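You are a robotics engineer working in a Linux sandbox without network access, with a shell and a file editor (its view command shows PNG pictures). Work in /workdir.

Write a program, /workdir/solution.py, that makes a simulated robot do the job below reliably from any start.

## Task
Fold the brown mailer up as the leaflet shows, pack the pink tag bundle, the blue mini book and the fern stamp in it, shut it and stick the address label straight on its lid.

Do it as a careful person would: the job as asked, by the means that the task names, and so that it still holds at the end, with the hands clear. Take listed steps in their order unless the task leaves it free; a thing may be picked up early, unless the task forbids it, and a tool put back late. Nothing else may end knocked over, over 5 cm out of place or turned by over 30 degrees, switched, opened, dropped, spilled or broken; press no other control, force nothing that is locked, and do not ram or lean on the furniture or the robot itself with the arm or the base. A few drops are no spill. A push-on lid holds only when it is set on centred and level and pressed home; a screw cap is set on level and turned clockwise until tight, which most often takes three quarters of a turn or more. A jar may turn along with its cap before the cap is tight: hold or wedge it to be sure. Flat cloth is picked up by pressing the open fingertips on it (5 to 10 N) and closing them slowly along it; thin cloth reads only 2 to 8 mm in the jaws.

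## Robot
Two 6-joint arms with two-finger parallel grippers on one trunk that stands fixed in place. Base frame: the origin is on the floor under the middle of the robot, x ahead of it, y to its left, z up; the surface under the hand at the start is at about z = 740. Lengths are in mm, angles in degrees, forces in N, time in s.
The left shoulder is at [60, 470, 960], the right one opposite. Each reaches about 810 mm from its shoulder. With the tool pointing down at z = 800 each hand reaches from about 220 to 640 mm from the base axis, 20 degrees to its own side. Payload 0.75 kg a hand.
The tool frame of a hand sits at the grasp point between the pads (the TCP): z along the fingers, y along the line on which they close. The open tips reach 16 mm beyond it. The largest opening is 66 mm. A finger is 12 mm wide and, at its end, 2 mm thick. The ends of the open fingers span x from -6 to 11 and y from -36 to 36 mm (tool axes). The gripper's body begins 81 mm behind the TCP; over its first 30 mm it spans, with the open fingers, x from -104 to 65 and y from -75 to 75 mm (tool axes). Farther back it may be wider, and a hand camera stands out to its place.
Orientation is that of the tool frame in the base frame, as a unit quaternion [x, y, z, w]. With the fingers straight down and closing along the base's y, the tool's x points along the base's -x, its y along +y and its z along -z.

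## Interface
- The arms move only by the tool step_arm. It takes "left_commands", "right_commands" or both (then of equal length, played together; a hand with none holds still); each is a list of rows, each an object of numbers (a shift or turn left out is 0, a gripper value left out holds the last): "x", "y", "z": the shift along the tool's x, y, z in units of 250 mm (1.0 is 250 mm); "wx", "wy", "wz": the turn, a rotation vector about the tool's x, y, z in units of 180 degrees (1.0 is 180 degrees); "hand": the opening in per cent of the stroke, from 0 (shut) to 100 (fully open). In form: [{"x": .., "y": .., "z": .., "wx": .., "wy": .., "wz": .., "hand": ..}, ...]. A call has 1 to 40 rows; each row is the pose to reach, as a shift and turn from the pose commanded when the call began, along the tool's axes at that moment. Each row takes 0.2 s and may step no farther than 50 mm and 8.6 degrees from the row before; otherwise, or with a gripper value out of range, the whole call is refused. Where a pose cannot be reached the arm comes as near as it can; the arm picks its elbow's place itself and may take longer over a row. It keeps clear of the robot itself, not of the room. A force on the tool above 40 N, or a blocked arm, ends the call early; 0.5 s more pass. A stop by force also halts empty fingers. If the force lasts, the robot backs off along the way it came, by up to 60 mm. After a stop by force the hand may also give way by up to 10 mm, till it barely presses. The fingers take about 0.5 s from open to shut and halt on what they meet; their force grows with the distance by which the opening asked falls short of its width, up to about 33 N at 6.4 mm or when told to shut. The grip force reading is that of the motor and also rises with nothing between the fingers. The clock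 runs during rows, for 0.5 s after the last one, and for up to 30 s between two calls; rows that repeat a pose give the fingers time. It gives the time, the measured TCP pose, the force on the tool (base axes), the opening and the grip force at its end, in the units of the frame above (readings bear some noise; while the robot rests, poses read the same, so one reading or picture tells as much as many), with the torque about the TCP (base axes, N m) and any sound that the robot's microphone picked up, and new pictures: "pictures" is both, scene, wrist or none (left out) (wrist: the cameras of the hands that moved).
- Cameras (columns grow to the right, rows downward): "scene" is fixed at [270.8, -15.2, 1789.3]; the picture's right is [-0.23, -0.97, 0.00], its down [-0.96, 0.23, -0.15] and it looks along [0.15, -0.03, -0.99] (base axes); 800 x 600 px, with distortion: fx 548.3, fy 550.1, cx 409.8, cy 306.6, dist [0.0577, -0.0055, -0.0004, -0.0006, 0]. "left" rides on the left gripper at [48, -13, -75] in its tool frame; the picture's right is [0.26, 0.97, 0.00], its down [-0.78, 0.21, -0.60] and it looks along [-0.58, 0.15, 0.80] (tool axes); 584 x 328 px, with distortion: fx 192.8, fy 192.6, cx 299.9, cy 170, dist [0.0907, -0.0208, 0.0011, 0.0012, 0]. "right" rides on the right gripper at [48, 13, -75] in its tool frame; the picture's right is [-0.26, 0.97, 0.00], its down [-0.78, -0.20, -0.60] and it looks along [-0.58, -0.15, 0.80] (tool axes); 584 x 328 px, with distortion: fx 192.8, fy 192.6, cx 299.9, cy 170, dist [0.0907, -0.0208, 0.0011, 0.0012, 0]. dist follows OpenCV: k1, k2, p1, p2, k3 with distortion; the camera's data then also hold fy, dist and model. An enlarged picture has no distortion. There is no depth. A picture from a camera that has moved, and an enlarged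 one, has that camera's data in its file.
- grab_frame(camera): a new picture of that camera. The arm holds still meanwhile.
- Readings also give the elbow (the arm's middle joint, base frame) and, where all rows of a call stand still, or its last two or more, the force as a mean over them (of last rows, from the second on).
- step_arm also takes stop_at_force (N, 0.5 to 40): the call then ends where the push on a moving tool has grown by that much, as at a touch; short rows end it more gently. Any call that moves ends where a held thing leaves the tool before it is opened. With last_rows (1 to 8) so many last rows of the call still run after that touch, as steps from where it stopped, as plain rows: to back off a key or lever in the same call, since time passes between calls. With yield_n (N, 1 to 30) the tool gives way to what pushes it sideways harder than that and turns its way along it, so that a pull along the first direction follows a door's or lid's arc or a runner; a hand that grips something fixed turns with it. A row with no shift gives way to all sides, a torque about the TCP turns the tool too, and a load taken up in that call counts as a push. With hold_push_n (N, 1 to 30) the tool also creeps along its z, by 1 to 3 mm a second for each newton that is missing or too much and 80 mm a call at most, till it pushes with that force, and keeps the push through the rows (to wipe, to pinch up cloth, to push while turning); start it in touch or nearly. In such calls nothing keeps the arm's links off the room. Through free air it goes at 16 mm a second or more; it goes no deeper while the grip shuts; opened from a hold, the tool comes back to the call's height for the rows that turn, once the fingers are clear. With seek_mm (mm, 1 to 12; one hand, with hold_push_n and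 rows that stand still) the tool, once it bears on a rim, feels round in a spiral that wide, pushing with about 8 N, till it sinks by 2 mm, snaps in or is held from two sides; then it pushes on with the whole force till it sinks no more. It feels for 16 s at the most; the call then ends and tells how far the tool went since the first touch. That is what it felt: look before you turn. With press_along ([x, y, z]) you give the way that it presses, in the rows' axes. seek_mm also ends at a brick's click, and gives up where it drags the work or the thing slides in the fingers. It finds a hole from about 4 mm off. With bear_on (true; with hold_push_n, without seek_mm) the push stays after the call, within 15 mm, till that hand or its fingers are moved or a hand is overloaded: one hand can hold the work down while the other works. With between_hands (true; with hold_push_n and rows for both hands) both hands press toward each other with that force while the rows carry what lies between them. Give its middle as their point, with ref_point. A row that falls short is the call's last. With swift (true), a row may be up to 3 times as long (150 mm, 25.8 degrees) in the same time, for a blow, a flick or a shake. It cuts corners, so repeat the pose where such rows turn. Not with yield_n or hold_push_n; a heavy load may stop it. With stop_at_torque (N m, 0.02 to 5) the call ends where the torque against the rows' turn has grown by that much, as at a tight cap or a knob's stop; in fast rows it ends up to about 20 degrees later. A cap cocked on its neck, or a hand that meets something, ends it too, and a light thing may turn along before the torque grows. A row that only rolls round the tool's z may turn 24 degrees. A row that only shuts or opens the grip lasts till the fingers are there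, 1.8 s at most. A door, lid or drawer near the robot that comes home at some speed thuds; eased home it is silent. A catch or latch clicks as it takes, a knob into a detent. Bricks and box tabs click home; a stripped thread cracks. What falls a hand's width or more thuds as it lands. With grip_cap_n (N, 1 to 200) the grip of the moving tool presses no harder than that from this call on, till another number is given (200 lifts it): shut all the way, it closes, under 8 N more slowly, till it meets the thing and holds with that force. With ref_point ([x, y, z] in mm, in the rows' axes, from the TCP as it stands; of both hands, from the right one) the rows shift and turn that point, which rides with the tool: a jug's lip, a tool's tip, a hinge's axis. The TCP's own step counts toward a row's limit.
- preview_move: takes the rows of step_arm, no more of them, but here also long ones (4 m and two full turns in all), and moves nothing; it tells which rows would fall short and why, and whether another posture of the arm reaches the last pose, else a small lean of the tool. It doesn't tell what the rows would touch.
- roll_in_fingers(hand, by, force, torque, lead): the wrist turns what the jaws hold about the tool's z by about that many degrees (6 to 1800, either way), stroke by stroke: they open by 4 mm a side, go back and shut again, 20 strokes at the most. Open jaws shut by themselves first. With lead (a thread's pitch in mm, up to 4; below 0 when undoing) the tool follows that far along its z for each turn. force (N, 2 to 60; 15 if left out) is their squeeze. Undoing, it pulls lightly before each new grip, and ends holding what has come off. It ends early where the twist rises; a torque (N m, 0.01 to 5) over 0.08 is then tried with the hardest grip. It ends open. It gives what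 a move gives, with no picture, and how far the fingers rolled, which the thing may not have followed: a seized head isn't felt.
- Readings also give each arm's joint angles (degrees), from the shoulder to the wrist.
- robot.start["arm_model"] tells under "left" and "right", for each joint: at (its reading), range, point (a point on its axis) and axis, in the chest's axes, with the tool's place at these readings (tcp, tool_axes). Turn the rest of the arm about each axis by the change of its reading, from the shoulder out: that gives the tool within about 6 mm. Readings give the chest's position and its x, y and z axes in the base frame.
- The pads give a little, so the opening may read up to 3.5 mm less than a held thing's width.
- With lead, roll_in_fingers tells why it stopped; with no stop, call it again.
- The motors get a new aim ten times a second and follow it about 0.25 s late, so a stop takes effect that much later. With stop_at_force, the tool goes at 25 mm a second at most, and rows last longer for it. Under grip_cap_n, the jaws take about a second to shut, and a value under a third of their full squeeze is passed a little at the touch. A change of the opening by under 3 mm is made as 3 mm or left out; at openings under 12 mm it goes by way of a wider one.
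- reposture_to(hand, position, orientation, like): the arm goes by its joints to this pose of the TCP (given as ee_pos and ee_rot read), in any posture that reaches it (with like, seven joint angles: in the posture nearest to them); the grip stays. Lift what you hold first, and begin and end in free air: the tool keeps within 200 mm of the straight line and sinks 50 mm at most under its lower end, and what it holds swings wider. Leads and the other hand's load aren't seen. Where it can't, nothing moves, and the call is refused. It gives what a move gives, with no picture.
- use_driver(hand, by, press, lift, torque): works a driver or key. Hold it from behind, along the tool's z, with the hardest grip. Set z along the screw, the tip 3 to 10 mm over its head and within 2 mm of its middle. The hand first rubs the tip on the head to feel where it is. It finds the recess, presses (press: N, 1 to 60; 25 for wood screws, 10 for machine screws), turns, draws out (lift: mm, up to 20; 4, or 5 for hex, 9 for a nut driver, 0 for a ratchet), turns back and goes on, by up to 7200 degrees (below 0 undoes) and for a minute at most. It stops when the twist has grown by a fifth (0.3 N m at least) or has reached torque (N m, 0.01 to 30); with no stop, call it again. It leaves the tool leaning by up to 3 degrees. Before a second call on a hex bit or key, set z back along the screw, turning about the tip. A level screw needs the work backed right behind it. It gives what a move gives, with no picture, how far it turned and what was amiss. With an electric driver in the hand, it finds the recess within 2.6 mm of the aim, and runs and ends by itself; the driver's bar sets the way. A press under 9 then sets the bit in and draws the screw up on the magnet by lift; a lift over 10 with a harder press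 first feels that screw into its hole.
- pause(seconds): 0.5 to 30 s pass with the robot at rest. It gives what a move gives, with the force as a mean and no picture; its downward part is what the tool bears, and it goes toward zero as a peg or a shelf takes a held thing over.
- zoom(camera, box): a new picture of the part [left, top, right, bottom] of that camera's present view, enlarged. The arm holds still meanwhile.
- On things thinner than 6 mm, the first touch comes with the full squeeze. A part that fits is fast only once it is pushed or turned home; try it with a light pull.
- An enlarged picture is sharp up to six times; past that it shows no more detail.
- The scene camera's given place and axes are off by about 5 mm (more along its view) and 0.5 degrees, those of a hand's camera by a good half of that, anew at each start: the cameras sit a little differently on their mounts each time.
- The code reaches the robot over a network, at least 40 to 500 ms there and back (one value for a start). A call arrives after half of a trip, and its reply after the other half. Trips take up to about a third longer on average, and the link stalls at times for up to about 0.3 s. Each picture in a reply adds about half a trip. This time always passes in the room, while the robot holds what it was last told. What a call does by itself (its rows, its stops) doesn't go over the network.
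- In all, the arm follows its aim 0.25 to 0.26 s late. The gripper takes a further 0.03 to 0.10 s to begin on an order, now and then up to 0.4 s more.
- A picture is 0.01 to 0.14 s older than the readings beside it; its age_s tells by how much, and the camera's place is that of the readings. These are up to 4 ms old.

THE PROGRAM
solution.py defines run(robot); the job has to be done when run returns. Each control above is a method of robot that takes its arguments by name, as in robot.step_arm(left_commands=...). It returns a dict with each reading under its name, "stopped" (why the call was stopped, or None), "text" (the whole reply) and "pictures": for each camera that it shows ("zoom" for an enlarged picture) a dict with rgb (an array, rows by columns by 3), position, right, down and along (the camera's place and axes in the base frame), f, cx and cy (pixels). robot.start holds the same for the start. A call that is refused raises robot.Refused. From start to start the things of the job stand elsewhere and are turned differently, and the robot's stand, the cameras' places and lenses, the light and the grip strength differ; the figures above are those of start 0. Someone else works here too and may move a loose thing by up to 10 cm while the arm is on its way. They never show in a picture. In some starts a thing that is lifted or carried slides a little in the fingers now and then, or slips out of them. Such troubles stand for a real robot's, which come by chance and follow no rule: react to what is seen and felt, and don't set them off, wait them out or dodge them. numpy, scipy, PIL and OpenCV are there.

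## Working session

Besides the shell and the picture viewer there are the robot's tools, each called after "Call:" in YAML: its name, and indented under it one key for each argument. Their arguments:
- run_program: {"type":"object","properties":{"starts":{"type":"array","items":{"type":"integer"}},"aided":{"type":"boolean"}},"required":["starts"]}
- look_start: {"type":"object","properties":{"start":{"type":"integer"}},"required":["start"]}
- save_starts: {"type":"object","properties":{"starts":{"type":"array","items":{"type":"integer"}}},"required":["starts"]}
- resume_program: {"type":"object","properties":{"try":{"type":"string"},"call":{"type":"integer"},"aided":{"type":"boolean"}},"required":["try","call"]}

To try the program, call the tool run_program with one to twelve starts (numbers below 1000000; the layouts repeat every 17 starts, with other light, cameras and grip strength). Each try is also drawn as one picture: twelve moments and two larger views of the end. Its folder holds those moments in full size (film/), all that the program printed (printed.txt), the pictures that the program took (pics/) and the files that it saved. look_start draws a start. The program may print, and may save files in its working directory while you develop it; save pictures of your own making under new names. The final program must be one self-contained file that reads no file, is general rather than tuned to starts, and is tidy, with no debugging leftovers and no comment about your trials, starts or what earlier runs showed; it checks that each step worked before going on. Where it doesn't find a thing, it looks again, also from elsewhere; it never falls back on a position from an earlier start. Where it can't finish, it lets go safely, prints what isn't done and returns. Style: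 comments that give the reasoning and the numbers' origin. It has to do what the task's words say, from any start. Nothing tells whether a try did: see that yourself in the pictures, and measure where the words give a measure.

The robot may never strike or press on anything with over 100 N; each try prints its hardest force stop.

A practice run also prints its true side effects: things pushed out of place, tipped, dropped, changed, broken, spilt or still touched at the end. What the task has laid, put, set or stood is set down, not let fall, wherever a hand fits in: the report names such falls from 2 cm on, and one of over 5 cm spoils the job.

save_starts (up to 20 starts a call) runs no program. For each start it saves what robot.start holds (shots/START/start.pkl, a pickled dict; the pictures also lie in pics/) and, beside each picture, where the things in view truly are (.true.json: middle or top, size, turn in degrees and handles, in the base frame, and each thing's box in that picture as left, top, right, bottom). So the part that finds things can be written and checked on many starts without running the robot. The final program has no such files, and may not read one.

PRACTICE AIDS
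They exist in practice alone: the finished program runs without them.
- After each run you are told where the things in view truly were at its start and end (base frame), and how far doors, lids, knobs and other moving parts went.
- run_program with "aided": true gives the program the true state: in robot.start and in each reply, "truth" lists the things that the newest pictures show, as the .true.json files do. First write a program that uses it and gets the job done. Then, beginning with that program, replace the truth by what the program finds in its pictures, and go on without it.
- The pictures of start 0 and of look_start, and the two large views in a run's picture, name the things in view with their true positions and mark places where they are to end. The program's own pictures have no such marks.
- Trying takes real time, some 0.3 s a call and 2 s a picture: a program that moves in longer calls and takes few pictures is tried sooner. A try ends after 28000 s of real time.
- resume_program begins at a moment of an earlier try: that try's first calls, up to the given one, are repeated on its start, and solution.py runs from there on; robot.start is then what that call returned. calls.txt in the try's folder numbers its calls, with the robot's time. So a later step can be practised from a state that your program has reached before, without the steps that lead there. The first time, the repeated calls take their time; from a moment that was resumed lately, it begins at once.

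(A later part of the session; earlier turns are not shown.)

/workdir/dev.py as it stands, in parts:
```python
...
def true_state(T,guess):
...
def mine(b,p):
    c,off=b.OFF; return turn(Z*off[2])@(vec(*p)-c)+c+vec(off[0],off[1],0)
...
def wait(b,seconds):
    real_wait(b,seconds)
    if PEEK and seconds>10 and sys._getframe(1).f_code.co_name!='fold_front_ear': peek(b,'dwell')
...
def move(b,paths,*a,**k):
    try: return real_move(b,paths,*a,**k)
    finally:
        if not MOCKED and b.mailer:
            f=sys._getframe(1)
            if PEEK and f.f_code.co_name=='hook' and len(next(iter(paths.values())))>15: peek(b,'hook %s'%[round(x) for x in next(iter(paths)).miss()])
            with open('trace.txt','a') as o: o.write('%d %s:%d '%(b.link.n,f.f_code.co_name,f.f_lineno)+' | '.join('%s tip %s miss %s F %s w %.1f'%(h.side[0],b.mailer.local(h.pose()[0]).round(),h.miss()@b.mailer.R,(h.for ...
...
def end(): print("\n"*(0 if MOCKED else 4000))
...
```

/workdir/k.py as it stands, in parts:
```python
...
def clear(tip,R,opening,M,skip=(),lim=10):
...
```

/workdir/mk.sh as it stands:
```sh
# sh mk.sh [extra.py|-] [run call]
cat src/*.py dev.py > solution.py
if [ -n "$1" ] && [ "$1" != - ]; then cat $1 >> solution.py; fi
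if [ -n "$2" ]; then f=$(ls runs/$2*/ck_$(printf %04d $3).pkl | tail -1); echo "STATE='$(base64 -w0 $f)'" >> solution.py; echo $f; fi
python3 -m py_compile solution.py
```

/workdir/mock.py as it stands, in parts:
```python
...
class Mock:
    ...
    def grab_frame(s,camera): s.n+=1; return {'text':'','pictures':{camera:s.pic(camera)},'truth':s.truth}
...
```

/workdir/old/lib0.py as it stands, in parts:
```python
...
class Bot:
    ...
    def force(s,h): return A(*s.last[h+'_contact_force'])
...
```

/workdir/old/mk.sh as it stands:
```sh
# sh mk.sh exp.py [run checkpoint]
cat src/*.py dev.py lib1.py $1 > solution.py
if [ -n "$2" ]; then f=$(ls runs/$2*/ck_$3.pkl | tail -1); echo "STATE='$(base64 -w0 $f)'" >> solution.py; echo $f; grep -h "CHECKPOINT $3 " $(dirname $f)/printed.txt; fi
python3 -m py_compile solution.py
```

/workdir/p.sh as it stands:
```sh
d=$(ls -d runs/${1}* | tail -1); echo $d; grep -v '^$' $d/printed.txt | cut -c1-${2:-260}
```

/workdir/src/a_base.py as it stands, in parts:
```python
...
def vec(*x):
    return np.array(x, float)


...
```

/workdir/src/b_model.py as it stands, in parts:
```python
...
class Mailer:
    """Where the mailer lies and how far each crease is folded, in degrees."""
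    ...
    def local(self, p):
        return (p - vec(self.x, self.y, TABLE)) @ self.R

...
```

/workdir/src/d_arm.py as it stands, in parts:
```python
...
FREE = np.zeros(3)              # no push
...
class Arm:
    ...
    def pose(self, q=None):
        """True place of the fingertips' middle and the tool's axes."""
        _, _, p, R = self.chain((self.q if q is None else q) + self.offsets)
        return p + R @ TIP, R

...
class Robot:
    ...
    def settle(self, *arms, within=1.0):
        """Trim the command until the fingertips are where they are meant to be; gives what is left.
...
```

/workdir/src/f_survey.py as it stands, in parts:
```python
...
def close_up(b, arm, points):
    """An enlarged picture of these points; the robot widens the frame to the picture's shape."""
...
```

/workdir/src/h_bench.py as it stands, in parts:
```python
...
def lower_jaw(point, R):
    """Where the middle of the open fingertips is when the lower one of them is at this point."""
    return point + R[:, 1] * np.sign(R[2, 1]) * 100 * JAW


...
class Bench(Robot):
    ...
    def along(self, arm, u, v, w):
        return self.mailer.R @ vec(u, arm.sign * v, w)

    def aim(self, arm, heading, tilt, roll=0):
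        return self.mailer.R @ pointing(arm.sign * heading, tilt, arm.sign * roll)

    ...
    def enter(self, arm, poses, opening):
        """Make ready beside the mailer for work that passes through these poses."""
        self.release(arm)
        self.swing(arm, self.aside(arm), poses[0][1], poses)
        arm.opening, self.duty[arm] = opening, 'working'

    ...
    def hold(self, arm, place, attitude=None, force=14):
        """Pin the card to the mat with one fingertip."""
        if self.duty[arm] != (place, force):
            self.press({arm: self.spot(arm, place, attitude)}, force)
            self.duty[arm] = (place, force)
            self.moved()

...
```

```bash
cd /workdir; for s in 0 4 11; do echo == $s; grep "hook:" runs/052_start$s/trace.txt | head -10 | cut -c1-200; grep "peek hook\|moved<hold<hook" runs/052_start$s/printed.txt | head -12; done; grep "hook:" runs/052_start4/trace.txt | tail -5 | cut -c1-200; grep -n "def hook" -A40 lib1.py
```

```text
== 0
118 hook:1058 l tip [-108.   33.   15.] miss [-0.8  0.4 -0.4] F [ 1. -0.  3.] w 65.7
119 hook:1060 l tip [-109.   35.    6.] miss [-1.9  2.9 -0.2] F [-1.  0. 13.] w 65.7
120 hook:1064 r tip [18. 37.  2.] miss [-14.    5.    0.4] F [ 7.  4. 10.] w 0.0 | l tip [-108.   35.    6.] miss [-1.4  2.8 -0.8] F [-9.  6. 10.] w 66.1
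124 hook:1072 l tip [-69.  42.  59.] miss [13.3  9.2 -1.9] F [-0. -1. -4.] w 65.7 | r tip [18. 36.  3.] miss [-14.2   3.7   0.9] F [-1. -1. 11.] w 0.0
125 hook:1075 l tip [-118.   32.  109.] miss [-1.6 -0.4  1.4] F [ 1. -1. -4.] w 65.7 | r tip [17. 33.  3.] miss [-0.7 -2.6 -0.2] F [5. 5. 4.] w 0.0
143 hook:1058 l tip [-108.   35.   16.] miss [-0.9  0.9  0.8] F [ 1. -1.  2.] w 65.7
147 hook:1060 l tip [-108.   36.    6.] miss [-0.8  1.9 -0.5] F [-1.  5.  9.] w 65.7
148 hook:1064 r tip [19. 39.  3.] miss [-13.1   4.9   0.8] F [8. 4. 8.] w 0.0 | l tip [-107.   35.    7.] miss [-0.2  0.9  0.4] F [-8.  3. 10.] w 66.1
152 hook:1072 l tip [-68.  42.  60.] miss [14.4  7.5 -1.6] F [-0. -2. -3.] w 65.7 | r tip [18. 38.  3.] miss [-14.2   3.3   1. ] F [-2. -3. 10.] w 0.0
153 hook:1075 l tip [-117.   34.  108.] miss [ 0.  -0.3  0.6] F [ 0. -0. -3.] w 65.7 | r tip [17. 36.  3.] miss [-0.3 -2.1 -0.3] F [4. 4. 3.] w 0.0
116 154s moved<hold<hook:  @408,-22,-1.1
  124 peek hook [13, 9, -2]  @406,-22,-0.1 tilt 0
141 201s moved<hold<hook:  @405,-24,-0.1
  152 peek hook [14, 7, -2]  @405,-23,-0.1 tilt 0
168 249s moved<hold<hook:  @404,-24,-0.1
  179 peek hook [16, 9, -3]  @402,-24,-0.1 tilt 0
197 301s moved<hold<hook:  @402,-24,-0.1
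  207 peek hook [14, 8, -1]  @401,-24,-0.1 tilt 0
223 349s moved<hold<hook:  @400,-25,-0.1
  234 peek hook [16, 7, -1]  @399,-25,-0.1 tilt 0
252 399s moved<hold<hook:  @398,-26,-0.1
  260 peek hook [14, 8, -1]  @396,-26,0.9 tilt 0
== 4
114 hook:1058 l tip [-108.   27.   15.] miss [-1.5 -0.6 -0.8] F [ 1. -1.  2.] w 65.7
117 hook:1060 l tip [-107.   30.    7.] miss [0.3 1.7 0.2] F [-0.  0. 13.] w 65.3
118 hook:1064 r tip [20. 30.  1.] miss [-11.6   2.4  -0.6] F [8. 4. 8.] w 0.0 | l tip [-106.   30.    7.] miss [1.1 1.7 0.6] F [-10.   3.  10.] w 66.1
122 hook:1072 l tip [-66.  38.  58.] miss [16.   9.6 -2.7] F [ 0. -0. -4.] w 65.7 | r tip [19. 30.  2.] miss [-12.7   1.9  -0.2] F [-1. -3. 12.] w 0.0
123 hook:1075 l tip [-118.   28.  108.] miss [-0.9 -0.3  0.8] F [ 0. -1. -4.] w 65.7 | r tip [19. 28.  2.] miss [-0.2 -1.7  0.3] F [6. 5. 4.] w 0.0
142 hook:1058 l tip [-106.   29.   15.] miss [ 1.3  0.8 -0.2] F [ 0. -1.  2.] w 65.7
146 hook:1060 l tip [-108.   28.    6.] miss [-1.4 -0.1  0.1] F [-2.  5.  8.] w 65.7
147 hook:1064 r tip [22. 32.  2.] miss [-9.6  4.2 -0. ] F [5. 1. 8.] w 0.0 | l tip [-107.   28.    6.] miss [ 0.2 -0.5 -0. ] F [-11.   6.   7.] w 66.1
151 hook:1072 l tip [-69.  35.  59.] miss [13.7  7.5 -1.7] F [-1. -0. -4.] w 65.7 | r tip [22. 32.  2.] miss [-10.4   3.7  -0.2] F [ 3. -2. 12.] w 0.0
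152 hook:1075 l tip [-118.   28.  108.] miss [-0.9 -0.1  0.6] F [ 0.  0. -5.] w 65.7 | r tip [22. 31.  2.] miss [ 0.  -0.6 -0.1] F [5. 4. 5.] w 0.0
112 157s moved<hold<hook:  @407,-17,0.3
  122 peek hook [16, 10, -3]  @404,-16,0.3 tilt 0
140 210s moved<hold<hook:  @404,-17,0.3
  151 peek hook [14, 8, -2]  @399,-18,0.3 tilt 0
166 260s moved<hold<hook:  @399,-17,0.3
  176 peek hook [15, 8, -2]  @398,-18,0.3 tilt 0
194 312s moved<hold<hook:  @397,-19,0.3
  202 peek hook [15, 8, -2] F=3 @393,-19,1.3 tilt 0
220 363s moved<hold<hook: F=3 @392,-21,1.3
  228 peek hook [3, 4, -6] F=47 @392,-20,0.3 tilt 0
306 532s moved<hold<hook: F=86? FeL=-16? FeR=-16? @323,-23,0.3
  316 peek hook [-16, -21, 0]  @320,-20,1.3 tilt 0
== 11
118 hook:1058 l tip [-107.   29.   15.] miss [-0.3  1.  -0.3] F [-0.  0.  3.] w 65.8
122 hook:1060 l tip [-107.   26.    7.] miss [-0.5 -2.2  0.6] F [-3.  4.  7.] w 65.8
123 hook:1064 r tip [22. 31.  2.] miss [-10.1   2.6   0.5] F [ 3. -1. 10.] w 0.0 | l tip [-106.   26.    8.] miss [ 0.9 -2.2  1.2] F [-10.   3.   8.] w 66.1
127 hook:1072 l tip [-72.  35.  60.] miss [10.5  6.8 -1.4] F [-1. -0. -3.] w 65.8 | r tip [21. 29.  2.] miss [-10.7   1.3   0.2] F [ 4.  1. 10.] w 0.0
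128 hook:1075 l tip [-118.   26.  109.] miss [-0.9 -1.5  1.3] F [ 0. -0. -4.] w 65.8 | r tip [20. 28.  2.] miss [-1.3 -0.9  0.2] F [8. 8. 5.] w 0.0
147 hook:1058 l tip [-108.   29.   15.] miss [-1.2  1.4 -0.3] F [ 1. -2.  2.] w 65.8
151 hook:1060 l tip [-109.   30.    7.] miss [-2.   1.8  0.5] F [-3.  5. 13.] w 65.8
152 hook:1064 r tip [23. 29.  1.] miss [-8.7  1.4 -0.6] F [ 7.  2. 10.] w 0.0 | l tip [-108.   29.    8.] miss [-0.9  0.7  1.3] F [-10.   4.  13.] w 66.1
156 hook:1072 l tip [-70.  34.  60.] miss [11.9  5.7 -1.7] F [-1. -1. -5.] w 65.8 | r tip [22. 29.  2.] miss [-9.7  0.9  0.5] F [-0. -2. 10.] w 0.0
157 hook:1075 l tip [-117.   26.  108.] miss [-0.3 -1.8  0.7] F [ 0. -1. -4.] w 65.8 | r tip [22. 28.  3.] miss [-0.1 -0.6  0.2] F [5. 8. 5.] w 0.0
116 147s moved<hold<hook:  @411,38,0.2
  127 peek hook [10, 7, -1]  @407,38,0.2 tilt 0
145 196s moved<hold<hook:  @406,37,0.2
  156 peek hook [12, 6, -2]  @402,36,0.2 tilt 0
171 244s moved<hold<hook:  @402,35,0.2
  179 peek hook [11, 7, -1]  @397,34,1.2 tilt 0
197 290s moved<hold<hook:  @396,33,1.2
  207 peek hook [12, 8, -1]  @393,32,1.2 tilt 0
225 338s moved<hold<hook:  @393,32,1.2
  235 peek hook [12, 9, -2]  @390,31,1.2 tilt 0
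250 384s moved<hold<hook:  @388,29,2.2
  260 peek hook [13, 8, -2]  @385,28,2.2 tilt 0
308 hook:1058 l tip [199. 120.  20.] miss [-1.5  0.6  0. ] F [ 1. -1.  2.] w 65.5
311 hook:1060 l tip [201. 120.  12.] miss [1.  0.2 0.6] F [0. 1. 9.] w 65.9
312 hook:1064 r tip [198.  -6.   5.] miss [-2.4  8.1  0.2] F [ 6. -0. 14.] w 0.0 | l tip [201. 120.  12.] miss [1.1 0.1 0.5] F [-5. 10.  6.] w 66.1
316 hook:1072 l tip [184.  89.  44.] miss [-16.5 -21.3  -0.2] F [ 0. -0. -4.] w 65.5 | r tip [197.  -6.   5.] miss [-2.7  7.8  0.3] F [ 3. -2. 14.] w 0.0
317 hook:1075 l tip [201. 130. 113.] miss [1.4 0.8 0.2] F [-0. -1. -3.] w 65.5 | r tip [197.  -6.   5.] miss [-0.3 -0.2 -0.4] F [-6. -6. 13.] w 0.0
50:    def hook(s,arm,edge,d,rad,orient,top,spot,hold_orient,push=4.5,then=None):
51-        bot=s.bot; other=bot.arms[arm.sign>0]; err=lambda a=arm:a.pose()[0]-a.pose(a.aim)[0]; d0=d
52-        for attempt in range(6):
53-            R=s.aim(arm,*orient); d=s.along(arm,*d0,0); e=s.at(arm,*edge,0)-5*d; J=lambda p:jaw(p,R)
54-            s.hold(other,*spot,hold_orient and s.aim(other,*hold_orient),force=7); h=other.pose(other.aim)[0]
55-            s.enter(arm,R,100,[(J(e),R)])
56-            bot.move({arm:[(J(e+90*Z),),(J(e+8*Z),)]}); bot.settle(arm)
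57-            bot.move({arm:[(J(e),None,None,-5*Z),()]},step=3); e0=err()
58-            bot.move({other:[(None,None,None,-3*d-7*Z),(h-6*d,),(None,None,None,-(2+push)*d-9*Z),(),(None,None,None,-push*d-14*Z),()],arm:[(),(),(None,None,None,push*d-5*Z)]},step=1.5); e1=err()
59-            c=e+rad*d; out=lambda a:-d*cosd(a)+Z*sind(a)
60-            bot.move({arm:[(None,None,None,push*d+f*Z) for f in (-3,-2,-2,-2,-1,-1,0,1)]+[(J(c+.5*Z+(rad-.8)*out(a)),None,None,-push*out(a)) for a in range(3,top+1,3)]+[()],
61-                      other:[()]*8+[(None,None,None,-push*cosd(a)*d-14*Z) for a in range(3,top+1,3)]})
62-            ok=-err()@out(top)<12
63-            print('  hook',e0@s.M.R,e1@s.M.R,err()@s.M.R,err(other)@s.M.R); s.rep('hooked')
64-            if ok and then: return then(R)
65-            bot.move({arm:[(arm.pose()[0],None,None,NONE),(J(e-10*d+(rad*sind(top)+5)*Z),),(J(e-10*d+100*Z),)],other:[(other.pose()[0],None,None,-10*Z)]},step=12)
66-            s.leave(arm); s.unhold(other); s.look()
67-            if ok: return
68-        raise Failed('hook')
69-    def front(s,arm,other):
70-        bot=s.bot
71-        s.hook(arm,(-134,28),(1,0),72.5,(0,83,-90),48,(38,22),(-90,55,-90))
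72-        s.hold(other,40,60,s.aim(other,-90,55,-90))
73-        R=s.aim(arm,0,80,-90); d=s.along(arm,1,0,0)
74-        def P(a,r,off=0): return s.at(arm,-61.5-r*cosd(a)-off*sind(a),45,1.5+r*sind(a)-off*cosd(a))
75-        def Fo(a,r): return (1.5*(0.45*a+7)/r)*s.along(arm,sind(a),0,cosd(a))
76-        up=-R[:,2]
77-        bot.move({arm:[(jaw(P(19,80)+70*Z,R),R),(jaw(P(19,80)-12*up,R),)]})
78-        bot.move({arm:[(jaw(P(19,72)-12*up,R),None,None,d)]+[(jaw(P(a,72)-(12+(a-18)/8)*up,R),None,None,Fo(a,72)+d*max(0,1-a/90)) for a in range(24,85,6)]},step=6); s.rep('84',arm)
79-        bot.move({arm:[(jaw(P(a,55,2.5),R),None,None,Fo(a,55)) for a in list(range(95,141,9))+[144]]},step=10); s.rep('144',arm)
80-        bot.settle(arm); bot.link.pause(seconds=12); s.rep('dwell',arm)
81-        bot.move({arm:[(jaw(P(a,55,2.5),R),None,None,NONE) for a in range(135,69,-13)]},step=10)
82-        s.leave(arm,jaw(P(70,55,2.5),R)+70*Z); s.unhold(other); s.M.folds['front']=86; s.look('front up')
83-    def back(s,arm,other,lid=-30,top=159):
84-        bot=s.bot; n='wing '+'RL'[arm.sign>0]
85-        s.hook(arm,(200,145.2),(0,-1),63.5,(-90,68,-90),30,(200,20),None)
86-        s.hold(other,-15,45,s.aim(other,-90,66))
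87-        def grip(wall,lid,wing,opening=0,r=38):
88-            Rs,ts=s.M.copy({'back':wall,'lid':lid,n:wing}).frames(); i=NAMES.index(n)
89-            R=Rs[i]@pointing(-90*arm.sign,0,-90*arm.sign)
90-            return Rs[i]@vec(200,arm.sign*(81.7+r),1.5+0.33*opening-1.5*(opening>0))+ts[i],R,opening
```

```bash
cd /workdir; ls runs/052_start0/ck_* runs/052_start2/ck_* | head -20; cat g.py; cat v.py; cat src/c_view.py src/e_fit.py src/f_survey.py
```

```text
runs/052_start0/ck_0076.pkl
runs/052_start0/ck_0095.pkl
runs/052_start0/ck_0111.pkl
runs/052_start0/ck_0134.pkl
runs/052_start0/ck_0162.pkl
runs/052_start0/ck_0189.pkl
runs/052_start0/ck_0217.pkl
runs/052_start0/ck_0244.pkl
runs/052_start2/ck_0076.pkl
runs/052_start2/ck_0095.pkl
runs/052_start2/ck_0114.pkl
runs/052_start2/ck_0133.pkl
runs/052_start2/ck_0161.pkl
runs/052_start2/ck_0188.pkl
runs/052_start2/ck_0213.pkl
runs/052_start2/ck_0239.pkl
runs/052_start2/ck_0266.pkl
# usage: g.py run pattern cols scale [start [end [step]]]
import sys,glob
from util import *
run=sorted(glob.glob('runs/'+(sys.argv[1] if sys.argv[1]!='last' else '')+'*'))[-1]
fs=sorted(glob.glob(f'{run}/pics/{sys.argv[2]}.png'))
a=[int(x) for x in sys.argv[5:]]+[None]*3
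fs=fs[a[0]:a[1]:a[2]]
print(run,len(fs))
grid(fs,int(sys.argv[3]),'view/g.png',float(sys.argv[4]))
import glob,pickle,json,sys,time,os
exec(''.join(open(f).read() for f in sorted(glob.glob('src/*.py'))))
from util import grid,loadpic
np.set_printoptions(precision=1,suppress=True,linewidth=200)
class Run:
    def __init__(s,name):
        s.dir=glob.glob('runs/'+name)[0]; s.k=int(s.dir.split('start')[1]); s.looks=sorted(glob.glob(s.dir+'/look_*.pkl'))
        s.files=sorted(glob.glob(s.dir+'/pics/*.png'),key=lambda f:(int(f.split('/')[-1].split('_')[0]),f))
        st=pickle.load(open(f'shots/{s.k%17}/start.pkl','rb'))
        if os.path.exists(f'shots/{s.k}/start.pkl'): st=pickle.load(open(f'shots/{s.k}/start.pkl','rb'))
        s.start=st; s.arms={h:Arm(h,st) for h in('left','right')}; d=pickle.load(open(s.looks[-1],'rb')); s.se=d['scene_error']; s.OFF=d['OFF']
        for h,a in s.arms.items(): a.offsets,a.mount=d['arms'][h]['offsets'],d['arms'][h]['mount']
    def shot(s,name,side=None,q=None):
        p=loadpic((s.files[name][:-4]) if isinstance(name,int) else s.dir+'/pics/'+name)
        if side is None and isinstance(name,str) and name.split('_')[1] in s.arms: side=name.split('_')[1]
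        if not side: return Shot(p)
        a=s.arms[side]
        if q is None:
            p0=s.start['pictures'][side]; tcp,R=a.tool; off=R.T@(p0['position']-tcp); Q=R.T@np.column_stack([p0['right'],p0['down'],p0['along']])
            R=Rot.from_matrix(np.column_stack([p['right'],p['down'],p['along']])@Q.T).as_matrix(); o=a.offsets; a.offsets=o*0
            q=max(a.postures(p['position']-R@off+R@TIP,R),key=lambda q:q[4]); a.offsets=o
        a.q=q; return Shot(p,a)
def draw(view,M,scale=1,extra=()):
    im=cv2.resize(view.rgb[:,:,::-1],None,fx=scale,fy=scale,interpolation=cv2.INTER_CUBIC).copy()
    for Mk,c in ([(M,(0,255,255))] if isinstance(M,Mailer) else M):
        fr=Mk.frames(); P=rim_points(fr,view.eye,np.arange(len(RIM_PANEL)))[0]; first,s=Mk.hits(view.eye,P)
        for p in view.pixel(P[(s>0.985)&((P-view.eye)@view.R[:,2]>10)]): cv2.circle(im,tuple(int(x) for x in (p+.5)*scale),1,c,-1)
    for P in extra: cv2.circle(im,tuple(int(x) for x in (view.pixel(P)+.5)*scale),3,(0,0,255),1)
    return im


# ---------------------------------------------------------------- pictures
class View:
    """A picture with its camera."""

    def __init__(self, picture):
        self.rgb = picture['rgb']
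        self.eye = np.array(picture['position'], float)
        R = np.column_stack([picture['right'], picture['down'], picture['along']]).astype(float)
        self.R = Rot.from_matrix(R).as_matrix()
        self.f = vec(picture['f'], picture.get('fy', picture['f']))
        self.c = vec(picture['cx'], picture['cy'])
        dist = picture.get('dist')
        self.dist = np.zeros(5) if dist is None else np.array(dist, float)

    def moved(self, R, shift, about):
        """The same picture with its camera turned about a point and shifted."""
        other = object.__new__(View)
        other.__dict__.update(self.__dict__)
        other.R, other.eye = R @ self.R, about + R @ (self.eye - about) + shift
        return other

    def pixel(self, points):
        p = (np.asarray(points, float) - self.eye) @ self.R
        depth = np.maximum(p[..., 2], 1.0)
        # Far outside the picture the lens polynomial would fold points back into it.
        x, y = np.clip(p[..., 0] / depth, -2.2, 2.2), np.clip(p[..., 1] / depth, -2.2, 2.2)
        k1, k2, p1, p2, k3 = self.dist
        r2 = np.minimum(x * x + y * y, 3.2)
        g = 1 + r2 * (k1 + r2 * (k2 + r2 * k3))
        return self.c + self.f * np.stack([x * g + 2 * p1 * x * y + p2 * (r2 + 2 * x * x),
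                                           y * g + 2 * p2 * x * y + p1 * (r2 + 2 * y * y)], -1)

    def rays(self, pixels):
        ideal = ((np.asarray(pixels, float) - self.c) / self.f).reshape(-1, 1, 2)
        xy = cv2.undistortPoints(ideal, np.eye(3), self.dist).reshape(-1, 2)
        return np.column_stack([xy, np.ones(len(xy))]) @ self.R.T

    def on_level(self, pixels, z):
        rays = self.rays(pixels)
        return self.eye + rays * ((z - self.eye[2]) / rays[:, 2])[:, None]

    def inside(self, pixels, margin=2):
        h, w = self.rgb.shape[:2]
        return ((pixels[..., 0] > margin) & (pixels[..., 0] < w - 1 - margin)
                & (pixels[..., 1] > margin) & (pixels[..., 1] < h - 1 - margin))

    def sample(self, pixels, image=None):
        """Colours at a table (rows, columns, 2) of pixels; black outside the picture."""
        return cv2.remap(self.rgb if image is None else image, pixels.astype(np.float32), None,
                         cv2.INTER_LINEAR)

    def plan(self, xs, ys, z):
        """The picture laid on the level z: one row for each of xs, one column for each of ys."""
        grid = np.stack([*np.meshgrid(xs, ys, indexing='ij'), np.full((len(xs), len(ys)), z)], -1)
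        return self.sample(self.pixel(grid))


def tints(rgb):
    """Log brightness, log red over green and log green over blue: shade changes only the first."""
    log = np.log(rgb.astype(np.float32) + 6)
    return np.stack([log.mean(-1), log[..., 0] - log[..., 1], log[..., 1] - log[..., 2]], -1)


# ---------------------------------------------------------------- fitting the model to pictures
def refine(residuals, x, sigma, scale, rounds=4):
    """Robust least squares from x, with a prior of width sigma about zero; also gives its spread."""
    for _ in range(rounds):
        r = residuals(x)
        J = np.array([(residuals(x + 0.01 * e) - r) / 0.01 for e in np.eye(len(x))]).T
        weight = 1 / (scale ** 2 + r ** 2)
        H = J.T @ (weight[:, None] * J) + np.diag(1 / sigma ** 2)
        x = x - np.linalg.solve(H, J.T @ (weight * r) + x / sigma ** 2)
    return x, np.sqrt(np.diag(np.linalg.inv(H)))


def is_card(tint):
    return (tint[..., 0] > 3.6) & (tint[..., 1] > 0) & (tint[..., 2] > 0.1)


def is_mat(tint):
    return (tint[..., 0] > 3.3) & (tint[..., 1] < -0.1)


class Shot:
    """A picture as taken, which yields its true view once the camera's errors are known."""

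    def __init__(self, picture, arm=None):
        self.given, self.arm = View(picture), arm
        self.tint = cv2.GaussianBlur(tints(self.given.rgb), (0, 0), 0.7)
        if arm:
            self.q = arm.q
            self.tcp, self.R = arm.chain(arm.q)[2:]

    def view(self, scene_error, q=None):
        """The camera's true view, or the one it would have with the arm's joints at q."""
        if not self.arm:
            return self.given.moved(turn(scene_error[:3]), scene_error[3:], self.given.eye)
        p, R = self.arm.chain((self.q if q is None else q) + self.arm.offsets)[2:]
        mount = self.arm.mount
        return self.given.moved(R @ turn(mount[:3]) @ self.R.T, p + R @ mount[3:] - self.tcp, self.tcp)


def rim_points(frames, eye, rims):
    """These rim points on the face that the eye sees, with the outward normal and the tangent."""
    R = frames[0][RIM_PANEL[rims]]
    p = np.einsum('nij,nj->ni', R, RIM_POINT[rims]) + frames[1][RIM_PANEL[rims]]
    face = R[:, :, 2]
    p = p + face * np.sign(np.sum((eye - p) * face, 1))[:, None] * CARD / 2
    normal = np.einsum('nij,nj->ni', R, RIM_NORMAL[rims])
    return p, normal, np.cross(face, normal)


def rim_pixels(view, frames, rims):
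    """Those of the rim points that lie in the picture, their pixels and their outward normals there."""
    p, normal, tangent = rim_points(frames, view.eye, rims)
    pixels = view.pixel(p)
    along = view.pixel(p + tangent) - pixels
    across = np.column_stack([-along[:, 1], along[:, 0]]) / (np.linalg.norm(along, axis=1)[:, None] + 1e-9)
    across *= np.sign(np.sum((view.pixel(p + normal) - pixels) * across, 1))[:, None]
    seen = view.inside(pixels, 4) & ((p - view.eye) @ view.R[:, 2] > 30)
    return rims[seen], pixels[seen], across[seen]


def edges_on_mat(shot, view, frames, reach):
    """Where card gives way to the green mat within reach pixels of each cut edge of the model."""
    rims, pixels, across = rim_pixels(view, frames, np.flatnonzero(RIM_CUT))
    if not len(rims):
        return rims, pixels, across
    s = np.arange(-reach - 2, reach + 2.1, 0.5)
    line = view.sample(pixels[:, None] + s[None, :, None] * across[:, None], shot.tint)
    s = s[4:-4]
    level = line[..., 1] + 0.5 * line[..., 0]
    score = (level[:, 2:-6] - level[:, 6:-2]) * is_card(line[:, :-8]) * is_mat(line[:, 8:])
    score = score * np.exp(-0.25 * (s / reach) ** 2)
    near = np.abs(s - s[score.argmax(1), None]) < 1.6
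    slope = np.maximum(0, -np.gradient(level, axis=1))[:, 4:-4] ** 2 * near + 1e-12
    pixels = pixels + ((slope * s).sum(1) / slope.sum(1))[:, None] * across
    found = score.max(1) > 0.15
    return rims[found], pixels[found], across[found]


def misfit(view, frames, edges):
    """Pixels by which the model misses each edge that was found."""
    rims, pixels, across = edges
    return np.sum((view.pixel(rim_points(frames, view.eye, rims)[0]) - pixels) * across, 1)


def trace_blank(shot, view, mailer):
    """The flat blank's edges in one picture, whose camera may be some degrees off."""
    frames = mailer.frames()
    about = shot.tcp if shot.arm else mailer.at(0, 0, 0)

    def shifted(x):
        return view.moved(turn(x[:3]), x[3:], about)
    x = np.zeros(6)
    for reach in (30, 22, 16, 10, 6, 4, 3, 2, 2) if shot.arm else (10, 6, 4, 3, 2, 2):
        edges = edges_on_mat(shot, shifted(x), frames, reach)
        if len(edges[0]) < 40:
            return None
        x, _ = refine(lambda x: misfit(shifted(x), frames, edges), x, vec(3, 3, 3, 8, 8, 8), max(0.6, reach / 2))
    good = np.abs(misfit(shifted(x), frames, edges)) < 1
    return [part[good] for part in edges] if good.mean() > 0.7 else None


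def find_blank(shot):
    """Rough place of the flat blank: where its outline has card inside and the mat outside."""
    cell = 3.0
    xs, ys = np.arange(-150, 900, cell), np.arange(-600, 600, cell)
    tint = tints(shot.given.plan(xs, ys, TABLE + CARD))
    mat, card = is_mat(tint).astype(np.float32), is_card(tint).astype(np.float32)
    span = np.arange(-120, 121) * cell
    offsets = np.stack(np.meshgrid(span, span, indexing='ij'), -1)
    best = (0, None)
    for yaw in range(-90, 91, 3):
        blank = (FLAT[flat_cell(*np.moveaxis(offsets @ turn(Z * yaw)[:2, :2], -1, 0))] >= 0).astype(np.float32)
        outside = cv2.dilate(blank, np.ones((9, 9))) - blank
        inside = blank - cv2.erode(blank, np.ones((9, 9)))
        score = (cv2.matchTemplate(mat, outside - blank, cv2.TM_CCORR)
                 + 0.3 * cv2.matchTemplate(card, inside, cv2.TM_CCORR)) / outside.sum()
        row, col = np.unravel_index(score.argmax(), score.shape)
        if score[row, col] > best[0]:
            best = (score[row, col], Mailer(xs[row + 120], ys[col + 120], yaw))
    return best[1] if best[0] > 0.4 else None


def calibrate(traced, mailer, arms):
    """Fit the blank's place, the joints' offsets and all cameras' errors to the traced edges.

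    The priors are the task's figures: joints some degrees off, cameras half a degree and 5 mm.
    """
    def apply(x):
        for arm, part in zip(arms, (x[9:21], x[21:33])):
            arm.offsets, arm.mount = part[:6], part[6:]
        return Mailer(mailer.x + x[0], mailer.y + x[1], mailer.yaw + x[2]), x[3:9]

    def residuals(x):
        blank, scene_error = apply(x)
        frames = blank.frames()
        return np.concatenate([misfit(shot.view(scene_error), frames, edges) for shot, edges in traced])
    sigma = np.r_[20, 20, 5, [0.5] * 3, [5] * 3, np.tile(np.r_[[2.5] * 6, [0.3] * 3, [3] * 3], 2)]
    x = np.zeros(33)
    for scale in (20, 6, 2):
        x, _ = refine(residuals, x, sigma, scale, 3)
    return (*apply(x), np.median(np.abs(residuals(x))))


# ---------------------------------------------------------------- first look
def park(b, *arms):
    """Hands out to the sides, clear of the table and of the scene camera's view."""
    for arm in arms:
        b.swing(arm, vec(250, arm.sign * 520, 1080), pointing(0, 90))
        b.duty[arm] = 'away'


def shoot(b, arm=None):
    camera = arm.side if arm else 'scene'
    return Shot(b.link.grab_frame(camera=camera)['pictures'][camera], arm)


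def close_up(b, arm, points):
    """An enlarged picture of these points; the robot widens the frame to the picture's shape."""
    view = b.cameras[arm].view(b.scene_error, arm and arm.q)
    size = vec(*view.rgb.shape[1::-1])
    pixels = np.clip(view.pixel(points), 0, size)
    # Past six times there is no more detail.
    span = size * np.clip(((np.ptp(pixels, axis=0) + 24) / size).max(), 1 / 6, 1)
    corner = np.clip((pixels.min(0) + pixels.max(0) - span) / 2, 0, size - span)
    box = [int(x) for x in (*corner, *(corner + span))]
    return Shot(b.link.zoom(camera=arm.side if arm else 'scene', box=box)['pictures']['zoom'], arm)


def sight_blank(b):
    """The flat blank in the scene camera's picture: the picture, the rough place and the edges."""
    shot = shoot(b)
    mailer = find_blank(shot)
    if mailer:
        shot = close_up(b, None, mailer.outline())
        edges = trace_blank(shot, shot.given, mailer)
        if edges:
            return shot, mailer, edges
    raise Failed('the flat mailer is not in sight')


def measure_robot(b):
    """Use the flat blank as a target to measure the errors of arms and cameras."""
    park(b, *b.arms)
    shot, mailer, edges = sight_blank(b)
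    traced = [(shot, edges)]
    for arm in b.arms:
        s = arm.sign
        # Postures like those of the work: from the side, the front and the back, rolled both ways.
        for x, y, heading, tilt, roll in ((310, 200, -60, 88, 0), (310, 170, -90, 60, 80), (270, 40, -10, 70, 80),
                                          (270, 60, 0, 75, 0), (320, -30, -60, 75, -70), (340, 130, -90, 55, -90),
                                          (440, 130, -130, 70, -60), (430, 120, -140, 75, 10), (370, 120, -90, 70, 0),
                                          (320, 290, -78, 16, 180)):
            b.swing(arm, vec(x, s * y, 880 if tilt > 20 else 975), pointing(s * heading, tilt, s * roll))
            b.wait(0.5)
            shot = shoot(b, arm)
            edges = trace_blank(shot, shot.view(None), mailer)
            if edges:
                traced.append((shot, edges))
        park(b, arm)
    # The blank has to have lain still meanwhile, and each hand has to have seen it from most places.
    if sight_blank(b)[1].apart(mailer) > 12 or min(sum(s.arm is arm for s, _ in traced) for arm in b.arms) < 6:
        raise Failed('the mailer was not seen lying still')
    mailer, scene_error, spread = calibrate(traced, mailer, b.arms)
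    if spread > 1:
        raise Failed('the pictures of the mailer do not agree')
    b.mailer, b.scene_error = mailer, scene_error


def survey(b):
    b.until(lambda: b.mailer, lambda: measure_robot(b), 3)
    for name in ITEMS:
        find_item(b, name)
    find_label(b)
```

```bash
cd /workdir; cat > x2.py <<'EOF'

def ang(b,tag,arm,foot,pic=False):
    b.link.truth.clear()
    if pic: close_up(b,arm,np.array([foot+vec(u,0,w) for u in(-6,10) for w in(-3,10)]))
    else: b.link.grab_frame(camera='left')
    T,known=true_state(b.link.truth,{})
    if T is None or 'front' not in known:
        b.link.grab_frame(camera='scene'); T,known=true_state(b.link.truth,{})
    p=mine(b,(T.x,T.y,0)); b.mailer=Mailer(p[0],p[1],T.yaw+b.OFF[1][2])
    tip,R=arm.pose(); low=b.mailer.local(tip-R[:,1]*np.sign(R[2,1])*33)
    print('   %s pic%d front %.1f%s x %.0f finger %s F %s'%(tag,b.link.count,T.folds['front'],'?'*('front' not in known),p[0],low,arm.force@b.mailer.R))
def raise_front(b):
    arm,other,v=b.left,b.right,32
    b.hold(other,(38,-v),(-90,55,-90),force=14)
    R,d=b.aim(arm,0,77,-90),b.along(arm,1,0,0)
    b.enter(arm,[(lower_jaw(b.at(arm,-139,v,0),R),R)],100)
    b.move({arm:[(lower_jaw(b.at(arm,-139,v,90),R),)]})
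    for name,push,down,gap,rows in (('slow',4.5,4,4,'slow'),('old',4.5,5,4,'old'),('jump',4.5,5,4,'jump'),('jump light',4.5,2,4,'jump'),('old light',4.5,2,4,'old'),
                               ('slow 2N',2,4,3,'slow'),('jump 2N',2,1,3,'jump'),('slow 8N',8,4,4,'slow'),('jump 8N',8,5,4,'jump')):
        print(name)
        foot=b.at(arm,-134-gap,v,0)
        b.move({arm:[(lower_jaw(foot+8*Z,R),)]}); b.settle(arm)
        b.move({arm:[(lower_jaw(foot,R),None,None,-down*Z),()]},step=3)
        b.move({arm:[(None,None,None,push*d-down*Z),(),()]}); ang(b,'pushed',arm,foot,name in('slow','jump light'))
        at=lambda h,f=0:(lower_jaw(foot+gap*d+h*Z,R),None,None,push*d-f*Z)
        if rows=='slow':
            for h,f in ((1,4),(1,2),(1,0),(2.5,0),(5,0),(11,0)):
                b.move({arm:[at(h,f)]},step=1); ang(b,'h%.1f f%d'%(h,f),arm,foot,name=='slow')
        else:
            if rows=='old': b.move({arm:[(None,None,None,push*d+f*Z) for f in(-2,-2,-2,-1,-1,0,1)]+[at(4),at(8),at(11)]})
            else: b.move({arm:[at(11,down/2),at(11)]})
            ang(b,'up',arm,foot,name=='jump light'); b.wait(4); ang(b,'+4s',arm,foot)
        b.move({arm:[(arm.pose()[0],None,None,FREE),(lower_jaw(foot-10*d+15*Z,R),)]},step=12); ang(b,'off',arm,foot)
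    end(); raise SystemExit
EOF
sh mk.sh x2.py 052_start0 111
```

```text
runs/052_start0/ck_0111.pkl
```

Call:
resume_program:
  try: "052_start0"
  call: 111
  aided: true

```text
start 0: the program ran to its end; ended at 289 s after 140 calls; force stops 0; side effects: parcel is still touched; picture: runs/053_start0/film.png
truly, at the start (base frame, mm): brown mailer middle [313.0, -26.0, 741.0], turned -113.0 degrees; pink tag bundle middle [476.0, 286.0, 748.0], turned -85.0 degrees; brown mailer inside top [317.0, -27.0, 743.0], turned -113.0 degrees; blue mini book middle [567.0, 329.0, 748.0], turned -153.0 degrees; fern stamp middle [393.0, 274.0, 748.0], turned 42.0 degrees; address label middle [495.0, -374.0, 815.0], turned -71.0 degrees; brown mailer left inner wall middle [394.0, 167.0, 741.0], turned to 0.0 degrees (shut 90.0, open 0.0); brown mailer left wall top middle [379.0, 131.0, 741.0], turned to 0.0 degrees (shut 90.0, open 0.0); brown mailer right back ear middle [357.0, -172.0, 741.0], turned to 0.0 degrees (shut 90.0, open 0.0); brown mailer right outer wall middle [263.0, -146.0, 741.0], turned to 0.0 degrees (shut 90.0, open 0.0); brown mailer back wall middle [404.0, -64.0, 741.0], turned to -0.0 degrees (shut 90.0, open 0.0); brown mailer right wall top middle [248.0, -182.0, 741.0], turned to 0.0 degrees (shut 90.0, open 0.0); brown mailer left outer wall middle [363.0, 94.0, 741.0], turned to 0.0 degrees (shut 90.0, open 0.0); brown mailer right inner wall middle [233.0, -219.0, 741.0], turned to 0.0 degrees (shut 90.0, open 0.0); brown mailer right lid wing middle [451.0, -202.0, 741.0], turned to 0.0 degrees (shut 90.0, open 0.0); brown mailer right front ear middle [179.0, -97.0, 741.0], turned to -0.0 degrees (shut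 90.0, open 0.0)
truly, at the end (base frame, mm): brown mailer middle [443.0, -27.0, 741.0], turned -98.0 degrees; pink tag bundle middle [476.0, 286.0, 748.0], turned -85.0 degrees; brown mailer inside top [447.0, -28.0, 743.0], turned -98.0 degrees; blue mini book middle [567.0, 329.0, 748.0], turned -153.0 degrees; fern stamp middle [393.0, 274.0, 748.0], turned 42.0 degrees; address label middle [495.0, -374.0, 815.0], turned -71.0 degrees; brown mailer front wall middle [346.0, -14.0, 742.0], turned to 0.5 degrees (shut 90.0, open 0.0); brown mailer back wall middle [540.0, -41.0, 742.0], turned to 0.0 degrees (shut 90.0, open 0.0); brown mailer left front ear middle [363.0, 103.0, 742.0], turned to 0.0 degrees (shut 90.0, open 0.0); brown mailer left outer wall middle [461.0, 102.0, 742.0], turned to 0.0 degrees (shut 90.0, open 0.0); brown mailer left back ear middle [555.0, 76.0, 742.0], turned to 0.0 degrees (shut 90.0, open 0.0); brown mailer right outer wall middle [425.0, -156.0, 742.0], turned to 0.0 degrees (shut 90.0, open 0.0); brown mailer left wall top middle [466.0, 141.0, 742.0], turned to -0.0 degrees (shut 90.0, open 0.0); brown mailer right back ear middle [523.0, -157.0, 742.0], turned to 0.0 degrees (shut 90.0, open 0.0); brown mailer right front ear middle [331.0, -130.0, 742.0], turned to 0.0 degrees (shut 90.0, open 0.0); brown mailer lid middle [636.0, -54.0, 742.0], turned to -0.0 degrees (shut 90.0, open 0.0)
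truly, parts that move: brown mailer left inner wall turns from 90 (shut) to 0 (open) degrees: 0 at the start, 0 to 0 on the way, -0 at the end; brown mailer left wall top turns from 90 (shut) to 0 (open) degrees: 0 at the start, 0 to 0 on the way, -0 at the end; brown mailer right back ear turns from 90 (shut) to 0 (open) degrees: 0 at the start, 0 to 0 on the way, 0 at the end; brown mailer right outer wall turns from 90 (shut) to 0 (open) degrees: 0 at the start, 0 to 0.1 on the way, 0 at the end; brown mailer back wall turns from 90 (shut) to 0 (open) degrees: -0 at the start, -0 to -0 on the way, 0 at the end; brown mailer right wall top turns from 90 (shut) to 0 (open) degrees: 0 at the start, 0 to 0 on the way, 0 at the end; brown mailer left outer wall turns from 90 (shut) to 0 (open) degrees: 0 at the start, 0 to 0 on the way, 0 at the end; brown mailer right inner wall turns from 90 (shut) to 0 (open) degrees: 0 at the start, 0 to 0 on the way, -0 at the end
```

```bash
cd /workdir; sh p.sh 053 200
```

```text
runs/053_start0
112 find_item pink tag bundle (array([480., 287., 748.]), -85) None
113 find_item blue mini book (array([571., 329., 748.]), -153) None
114 find_item fern stamp (array([397., 275., 748.]), 42) None
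115 find_label address label (array([ 498., -373.,  815.]), 19) None
120 155s moved<hold<raise_front:  @408,-22,-1.1
slow
   pushed pic7 front -0.0 x 409 finger [-134.2   32.2   -1.3] F [-8.4  2.1  3.2]
   h1.0 f4 pic8 front 0.0 x 410 finger [-134.1   32.9   -1.7] F [-10.7   5.6   4.3]
   h1.0 f2 pic9 front 0.1 x 410 finger [-134.2   30.5   -1.3] F [-10.5   5.8   1. ]
   h1.0 f0 pic10 front 0.2 x 410 finger [-134.6   30.9   -1.3] F [-9.4  2.5  0.8]
   h2.5 f0 pic11 front 3.6 x 413 finger [-135.2   32.7    2.7] F [-4.  -7.1 -5.7]
   h5.0 f0 pic12 front 5.4 x 413 finger [-134.3   31.4    5.4] F [-4.5 -4.6 -5.8]
   h11.0 f0 pic13 front -0.0 x 413 finger [-109.2   43.4   13.9] F [-0.4 -0.5 -4.2]
   off pic14 front -0.0 x 413 finger [-153.1   31.6   15.4] F [ 3.1 -6.9 -3.7]
old
   pushed pic15 front -0.0 x 413 finger [-134.    34.8   -1.4] F [-8.8  4.8  5.1]
   up pic16 front 9.1 x 415 finger [-133.7   34.1   10.4] F [-6.2 -1.7 -4.6]
   +4s pic17 front 9.1 x 415 finger [-133.    34.9   10.4] F [-6.2 -1.3 -5.1]
   off pic18 front 0.0 x 415 finger [-151.    31.8   15. ] F [ 3.  -6.1 -3.1]
jump
   pushed pic19 front 0.0 x 415 finger [-133.7   33.3   -1.9] F [-6.5  1.5  6. ]
   up pic20 front 8.7 x 415 finger [-132.7   33.2    9.9] F [-6.2 -3.5 -6.2]
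   +4s pic21 front 8.8 x 415 finger [-132.7   33.2    9.9] F [-4.8 -4.2 -5.2]
   off pic22 front -0.0 x 416 finger [-149.1   31.4   16.3] F [ 4.1 -6.7 -3.1]
jump light
   pushed pic23 front 0.0 x 416 finger [-134.1   32.6   -1.5] F [-6.8 -0.1  1.8]
   up pic24 front 8.9 x 417 finger [-134.2   30.2   10.4] F [-5.8 -2.3 -6.3]
   +4s pic25 front 8.9 x 417 finger [-133.4   30.6   10.4] F [-6.8 -1.5 -5.7]
   off pic26 front 0.0 x 417 finger [-149.8   28.8   17.1] F [ 4.4 -7.9 -3.3]
old light
   pushed pic27 front 0.0 x 417 finger [-134.6   30.6   -0.8] F [-7.2  0.1  2.4]
   up pic28 front 0.4 x 417 finger [-104.2   43.9   14.9] F [ 1.5 -2.3 -3.4]
   +4s pic29 front 0.4 x 417 finger [-104.2   43.9   14.9] F [ 1.6 -1.1 -3.6]
   off pic30 front 0.4 x 417 finger [-147.    32.4   14.6] F [ 4.1 -8.8 -2.7]
slow 2N
   pushed pic31 front 0.4 x 417 finger [-137.1   30.7   -1.5] F [-3.9  5.   3.4]
   h1.0 f4 pic32 front 0.4 x 417 finger [-134.    33.5   -1.6] F [-5.8  4.8  3.1]
   h1.0 f2 pic33 front 0.4 x 417 finger [-133.5   32.9   -0.7] F [-5.8  5.8  1.9]
   h1.0 f0 pic34 front 0.5 x 417 finger [-133.7   33.2   -1.6] F [-5.   2.7  0.2]
   h2.5 f0 pic35 front 2.8 x 417 finger [-134.    32.8    1.5] F [-4.  -1.1 -5.3]
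   h5.0 f0 pic36 front 4.9 x 417 finger [-133.7   32.4    4.6] F [-1.  -6.2 -5.1]
   h11.0 f0 pic37 front 8.4 x 418 finger [-134.6   32.4    9. ] F [-1.4 -5.7 -6.2]
   off pic38 front 0.1 x 418 finger [-149.2   31.3   14.6] F [ 3.8 -8.1 -4. ]
jump 2N
   pushed pic39 front 0.1 x 418 finger [-135.1   33.    -1.1] F [-3.9  1.5  4.2]
   up pic40 front 6.3 x 418 finger [-134.3   33.4    6.6] F [-3.8  0.5 -5.1]
   +4s pic41 front 0.3 x 418 finger [-121.7   34.7   13. ] F [ 0.2 -1.7 -2.9]
   off pic42 front 0.3 x 418 finger [-144.5   31.3   15.4] F [ 3.7 -5.9 -3.8]
slow 8N
   pushed pic43 front 0.2 x 419 finger [-133.9   36.2   -1.3] F [-15.    0.7   8.4]
   h1.0 f4 pic44 front 0.2 x 420 finger [-133.8   36.3   -1.2] F [-15.1   4.6   5.5]
   h1.0 f2 pic45 front 0.2 x 432 finger [-134.3   37.2   -1. ] F [-11.7   2.8   2.3]
   h1.0 f0 pic46 front 0.3 x 432 finger [-134.1   37.    -0.5] F [-14.3   6.4   1.8]
   h2.5 f0 pic47 front 3.4 x 435 finger [-136.3   37.3    1.3] F [-5.3 -5.3 -5.6]
   h5.0 f0 pic48 front 4.5 x 435 finger [-133.9   35.7    4.9] F [-5.7 -6.  -5.7]
   h11.0 f0 pic49 front 9.5 x 435 finger [-133.3   35.8   11.1] F [-6.3 -5.3 -5.1]
   off pic50 front 0.0 x 435 finger [-167.9   25.3   15.4] F [ 5.2 -8.  -3.5]
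jump 8N
   pushed pic51 front -0.0 x 435 finger [-133.7   36.7   -0.7] F [-14.8   3.8  11. ]
   up pic52 front 5.5 x 446 finger [-134.7   36.2    6.4] F [-9.5  0.3 -5.7]
   +4s pic53 front 6.0 x 446 finger [-134.2   37.1    6.4] F [-8.8 -1.1 -5.9]
   off pic54 front 0.5 x 446 finger [-160.8   24.7   14.1] F [ 4.9 -6.4 -3.9]
```

```bash
cd /workdir; ls runs/053_start0/pics | head -30; python3 g.py 053 '*zoom*' 3 0.9 3 12
```

```text
133_zoom.json
133_zoom.png
134_scene.json
134_scene.png
135_scene.json
135_scene.png
136_scene.json
136_scene.png
137_scene.json
137_scene.png
142_zoom.json
142_zoom.png
143_zoom.json
143_zoom.png
152_zoom.json
152_zoom.png
154_zoom.json
154_zoom.png
156_zoom.json
156_zoom.png
158_zoom.json
158_zoom.png
161_zoom.json
161_zoom.png
163_zoom.json
163_zoom.png
165_zoom.json
165_zoom.png
167_left.json
167_left.png
runs/053_start0 9
```

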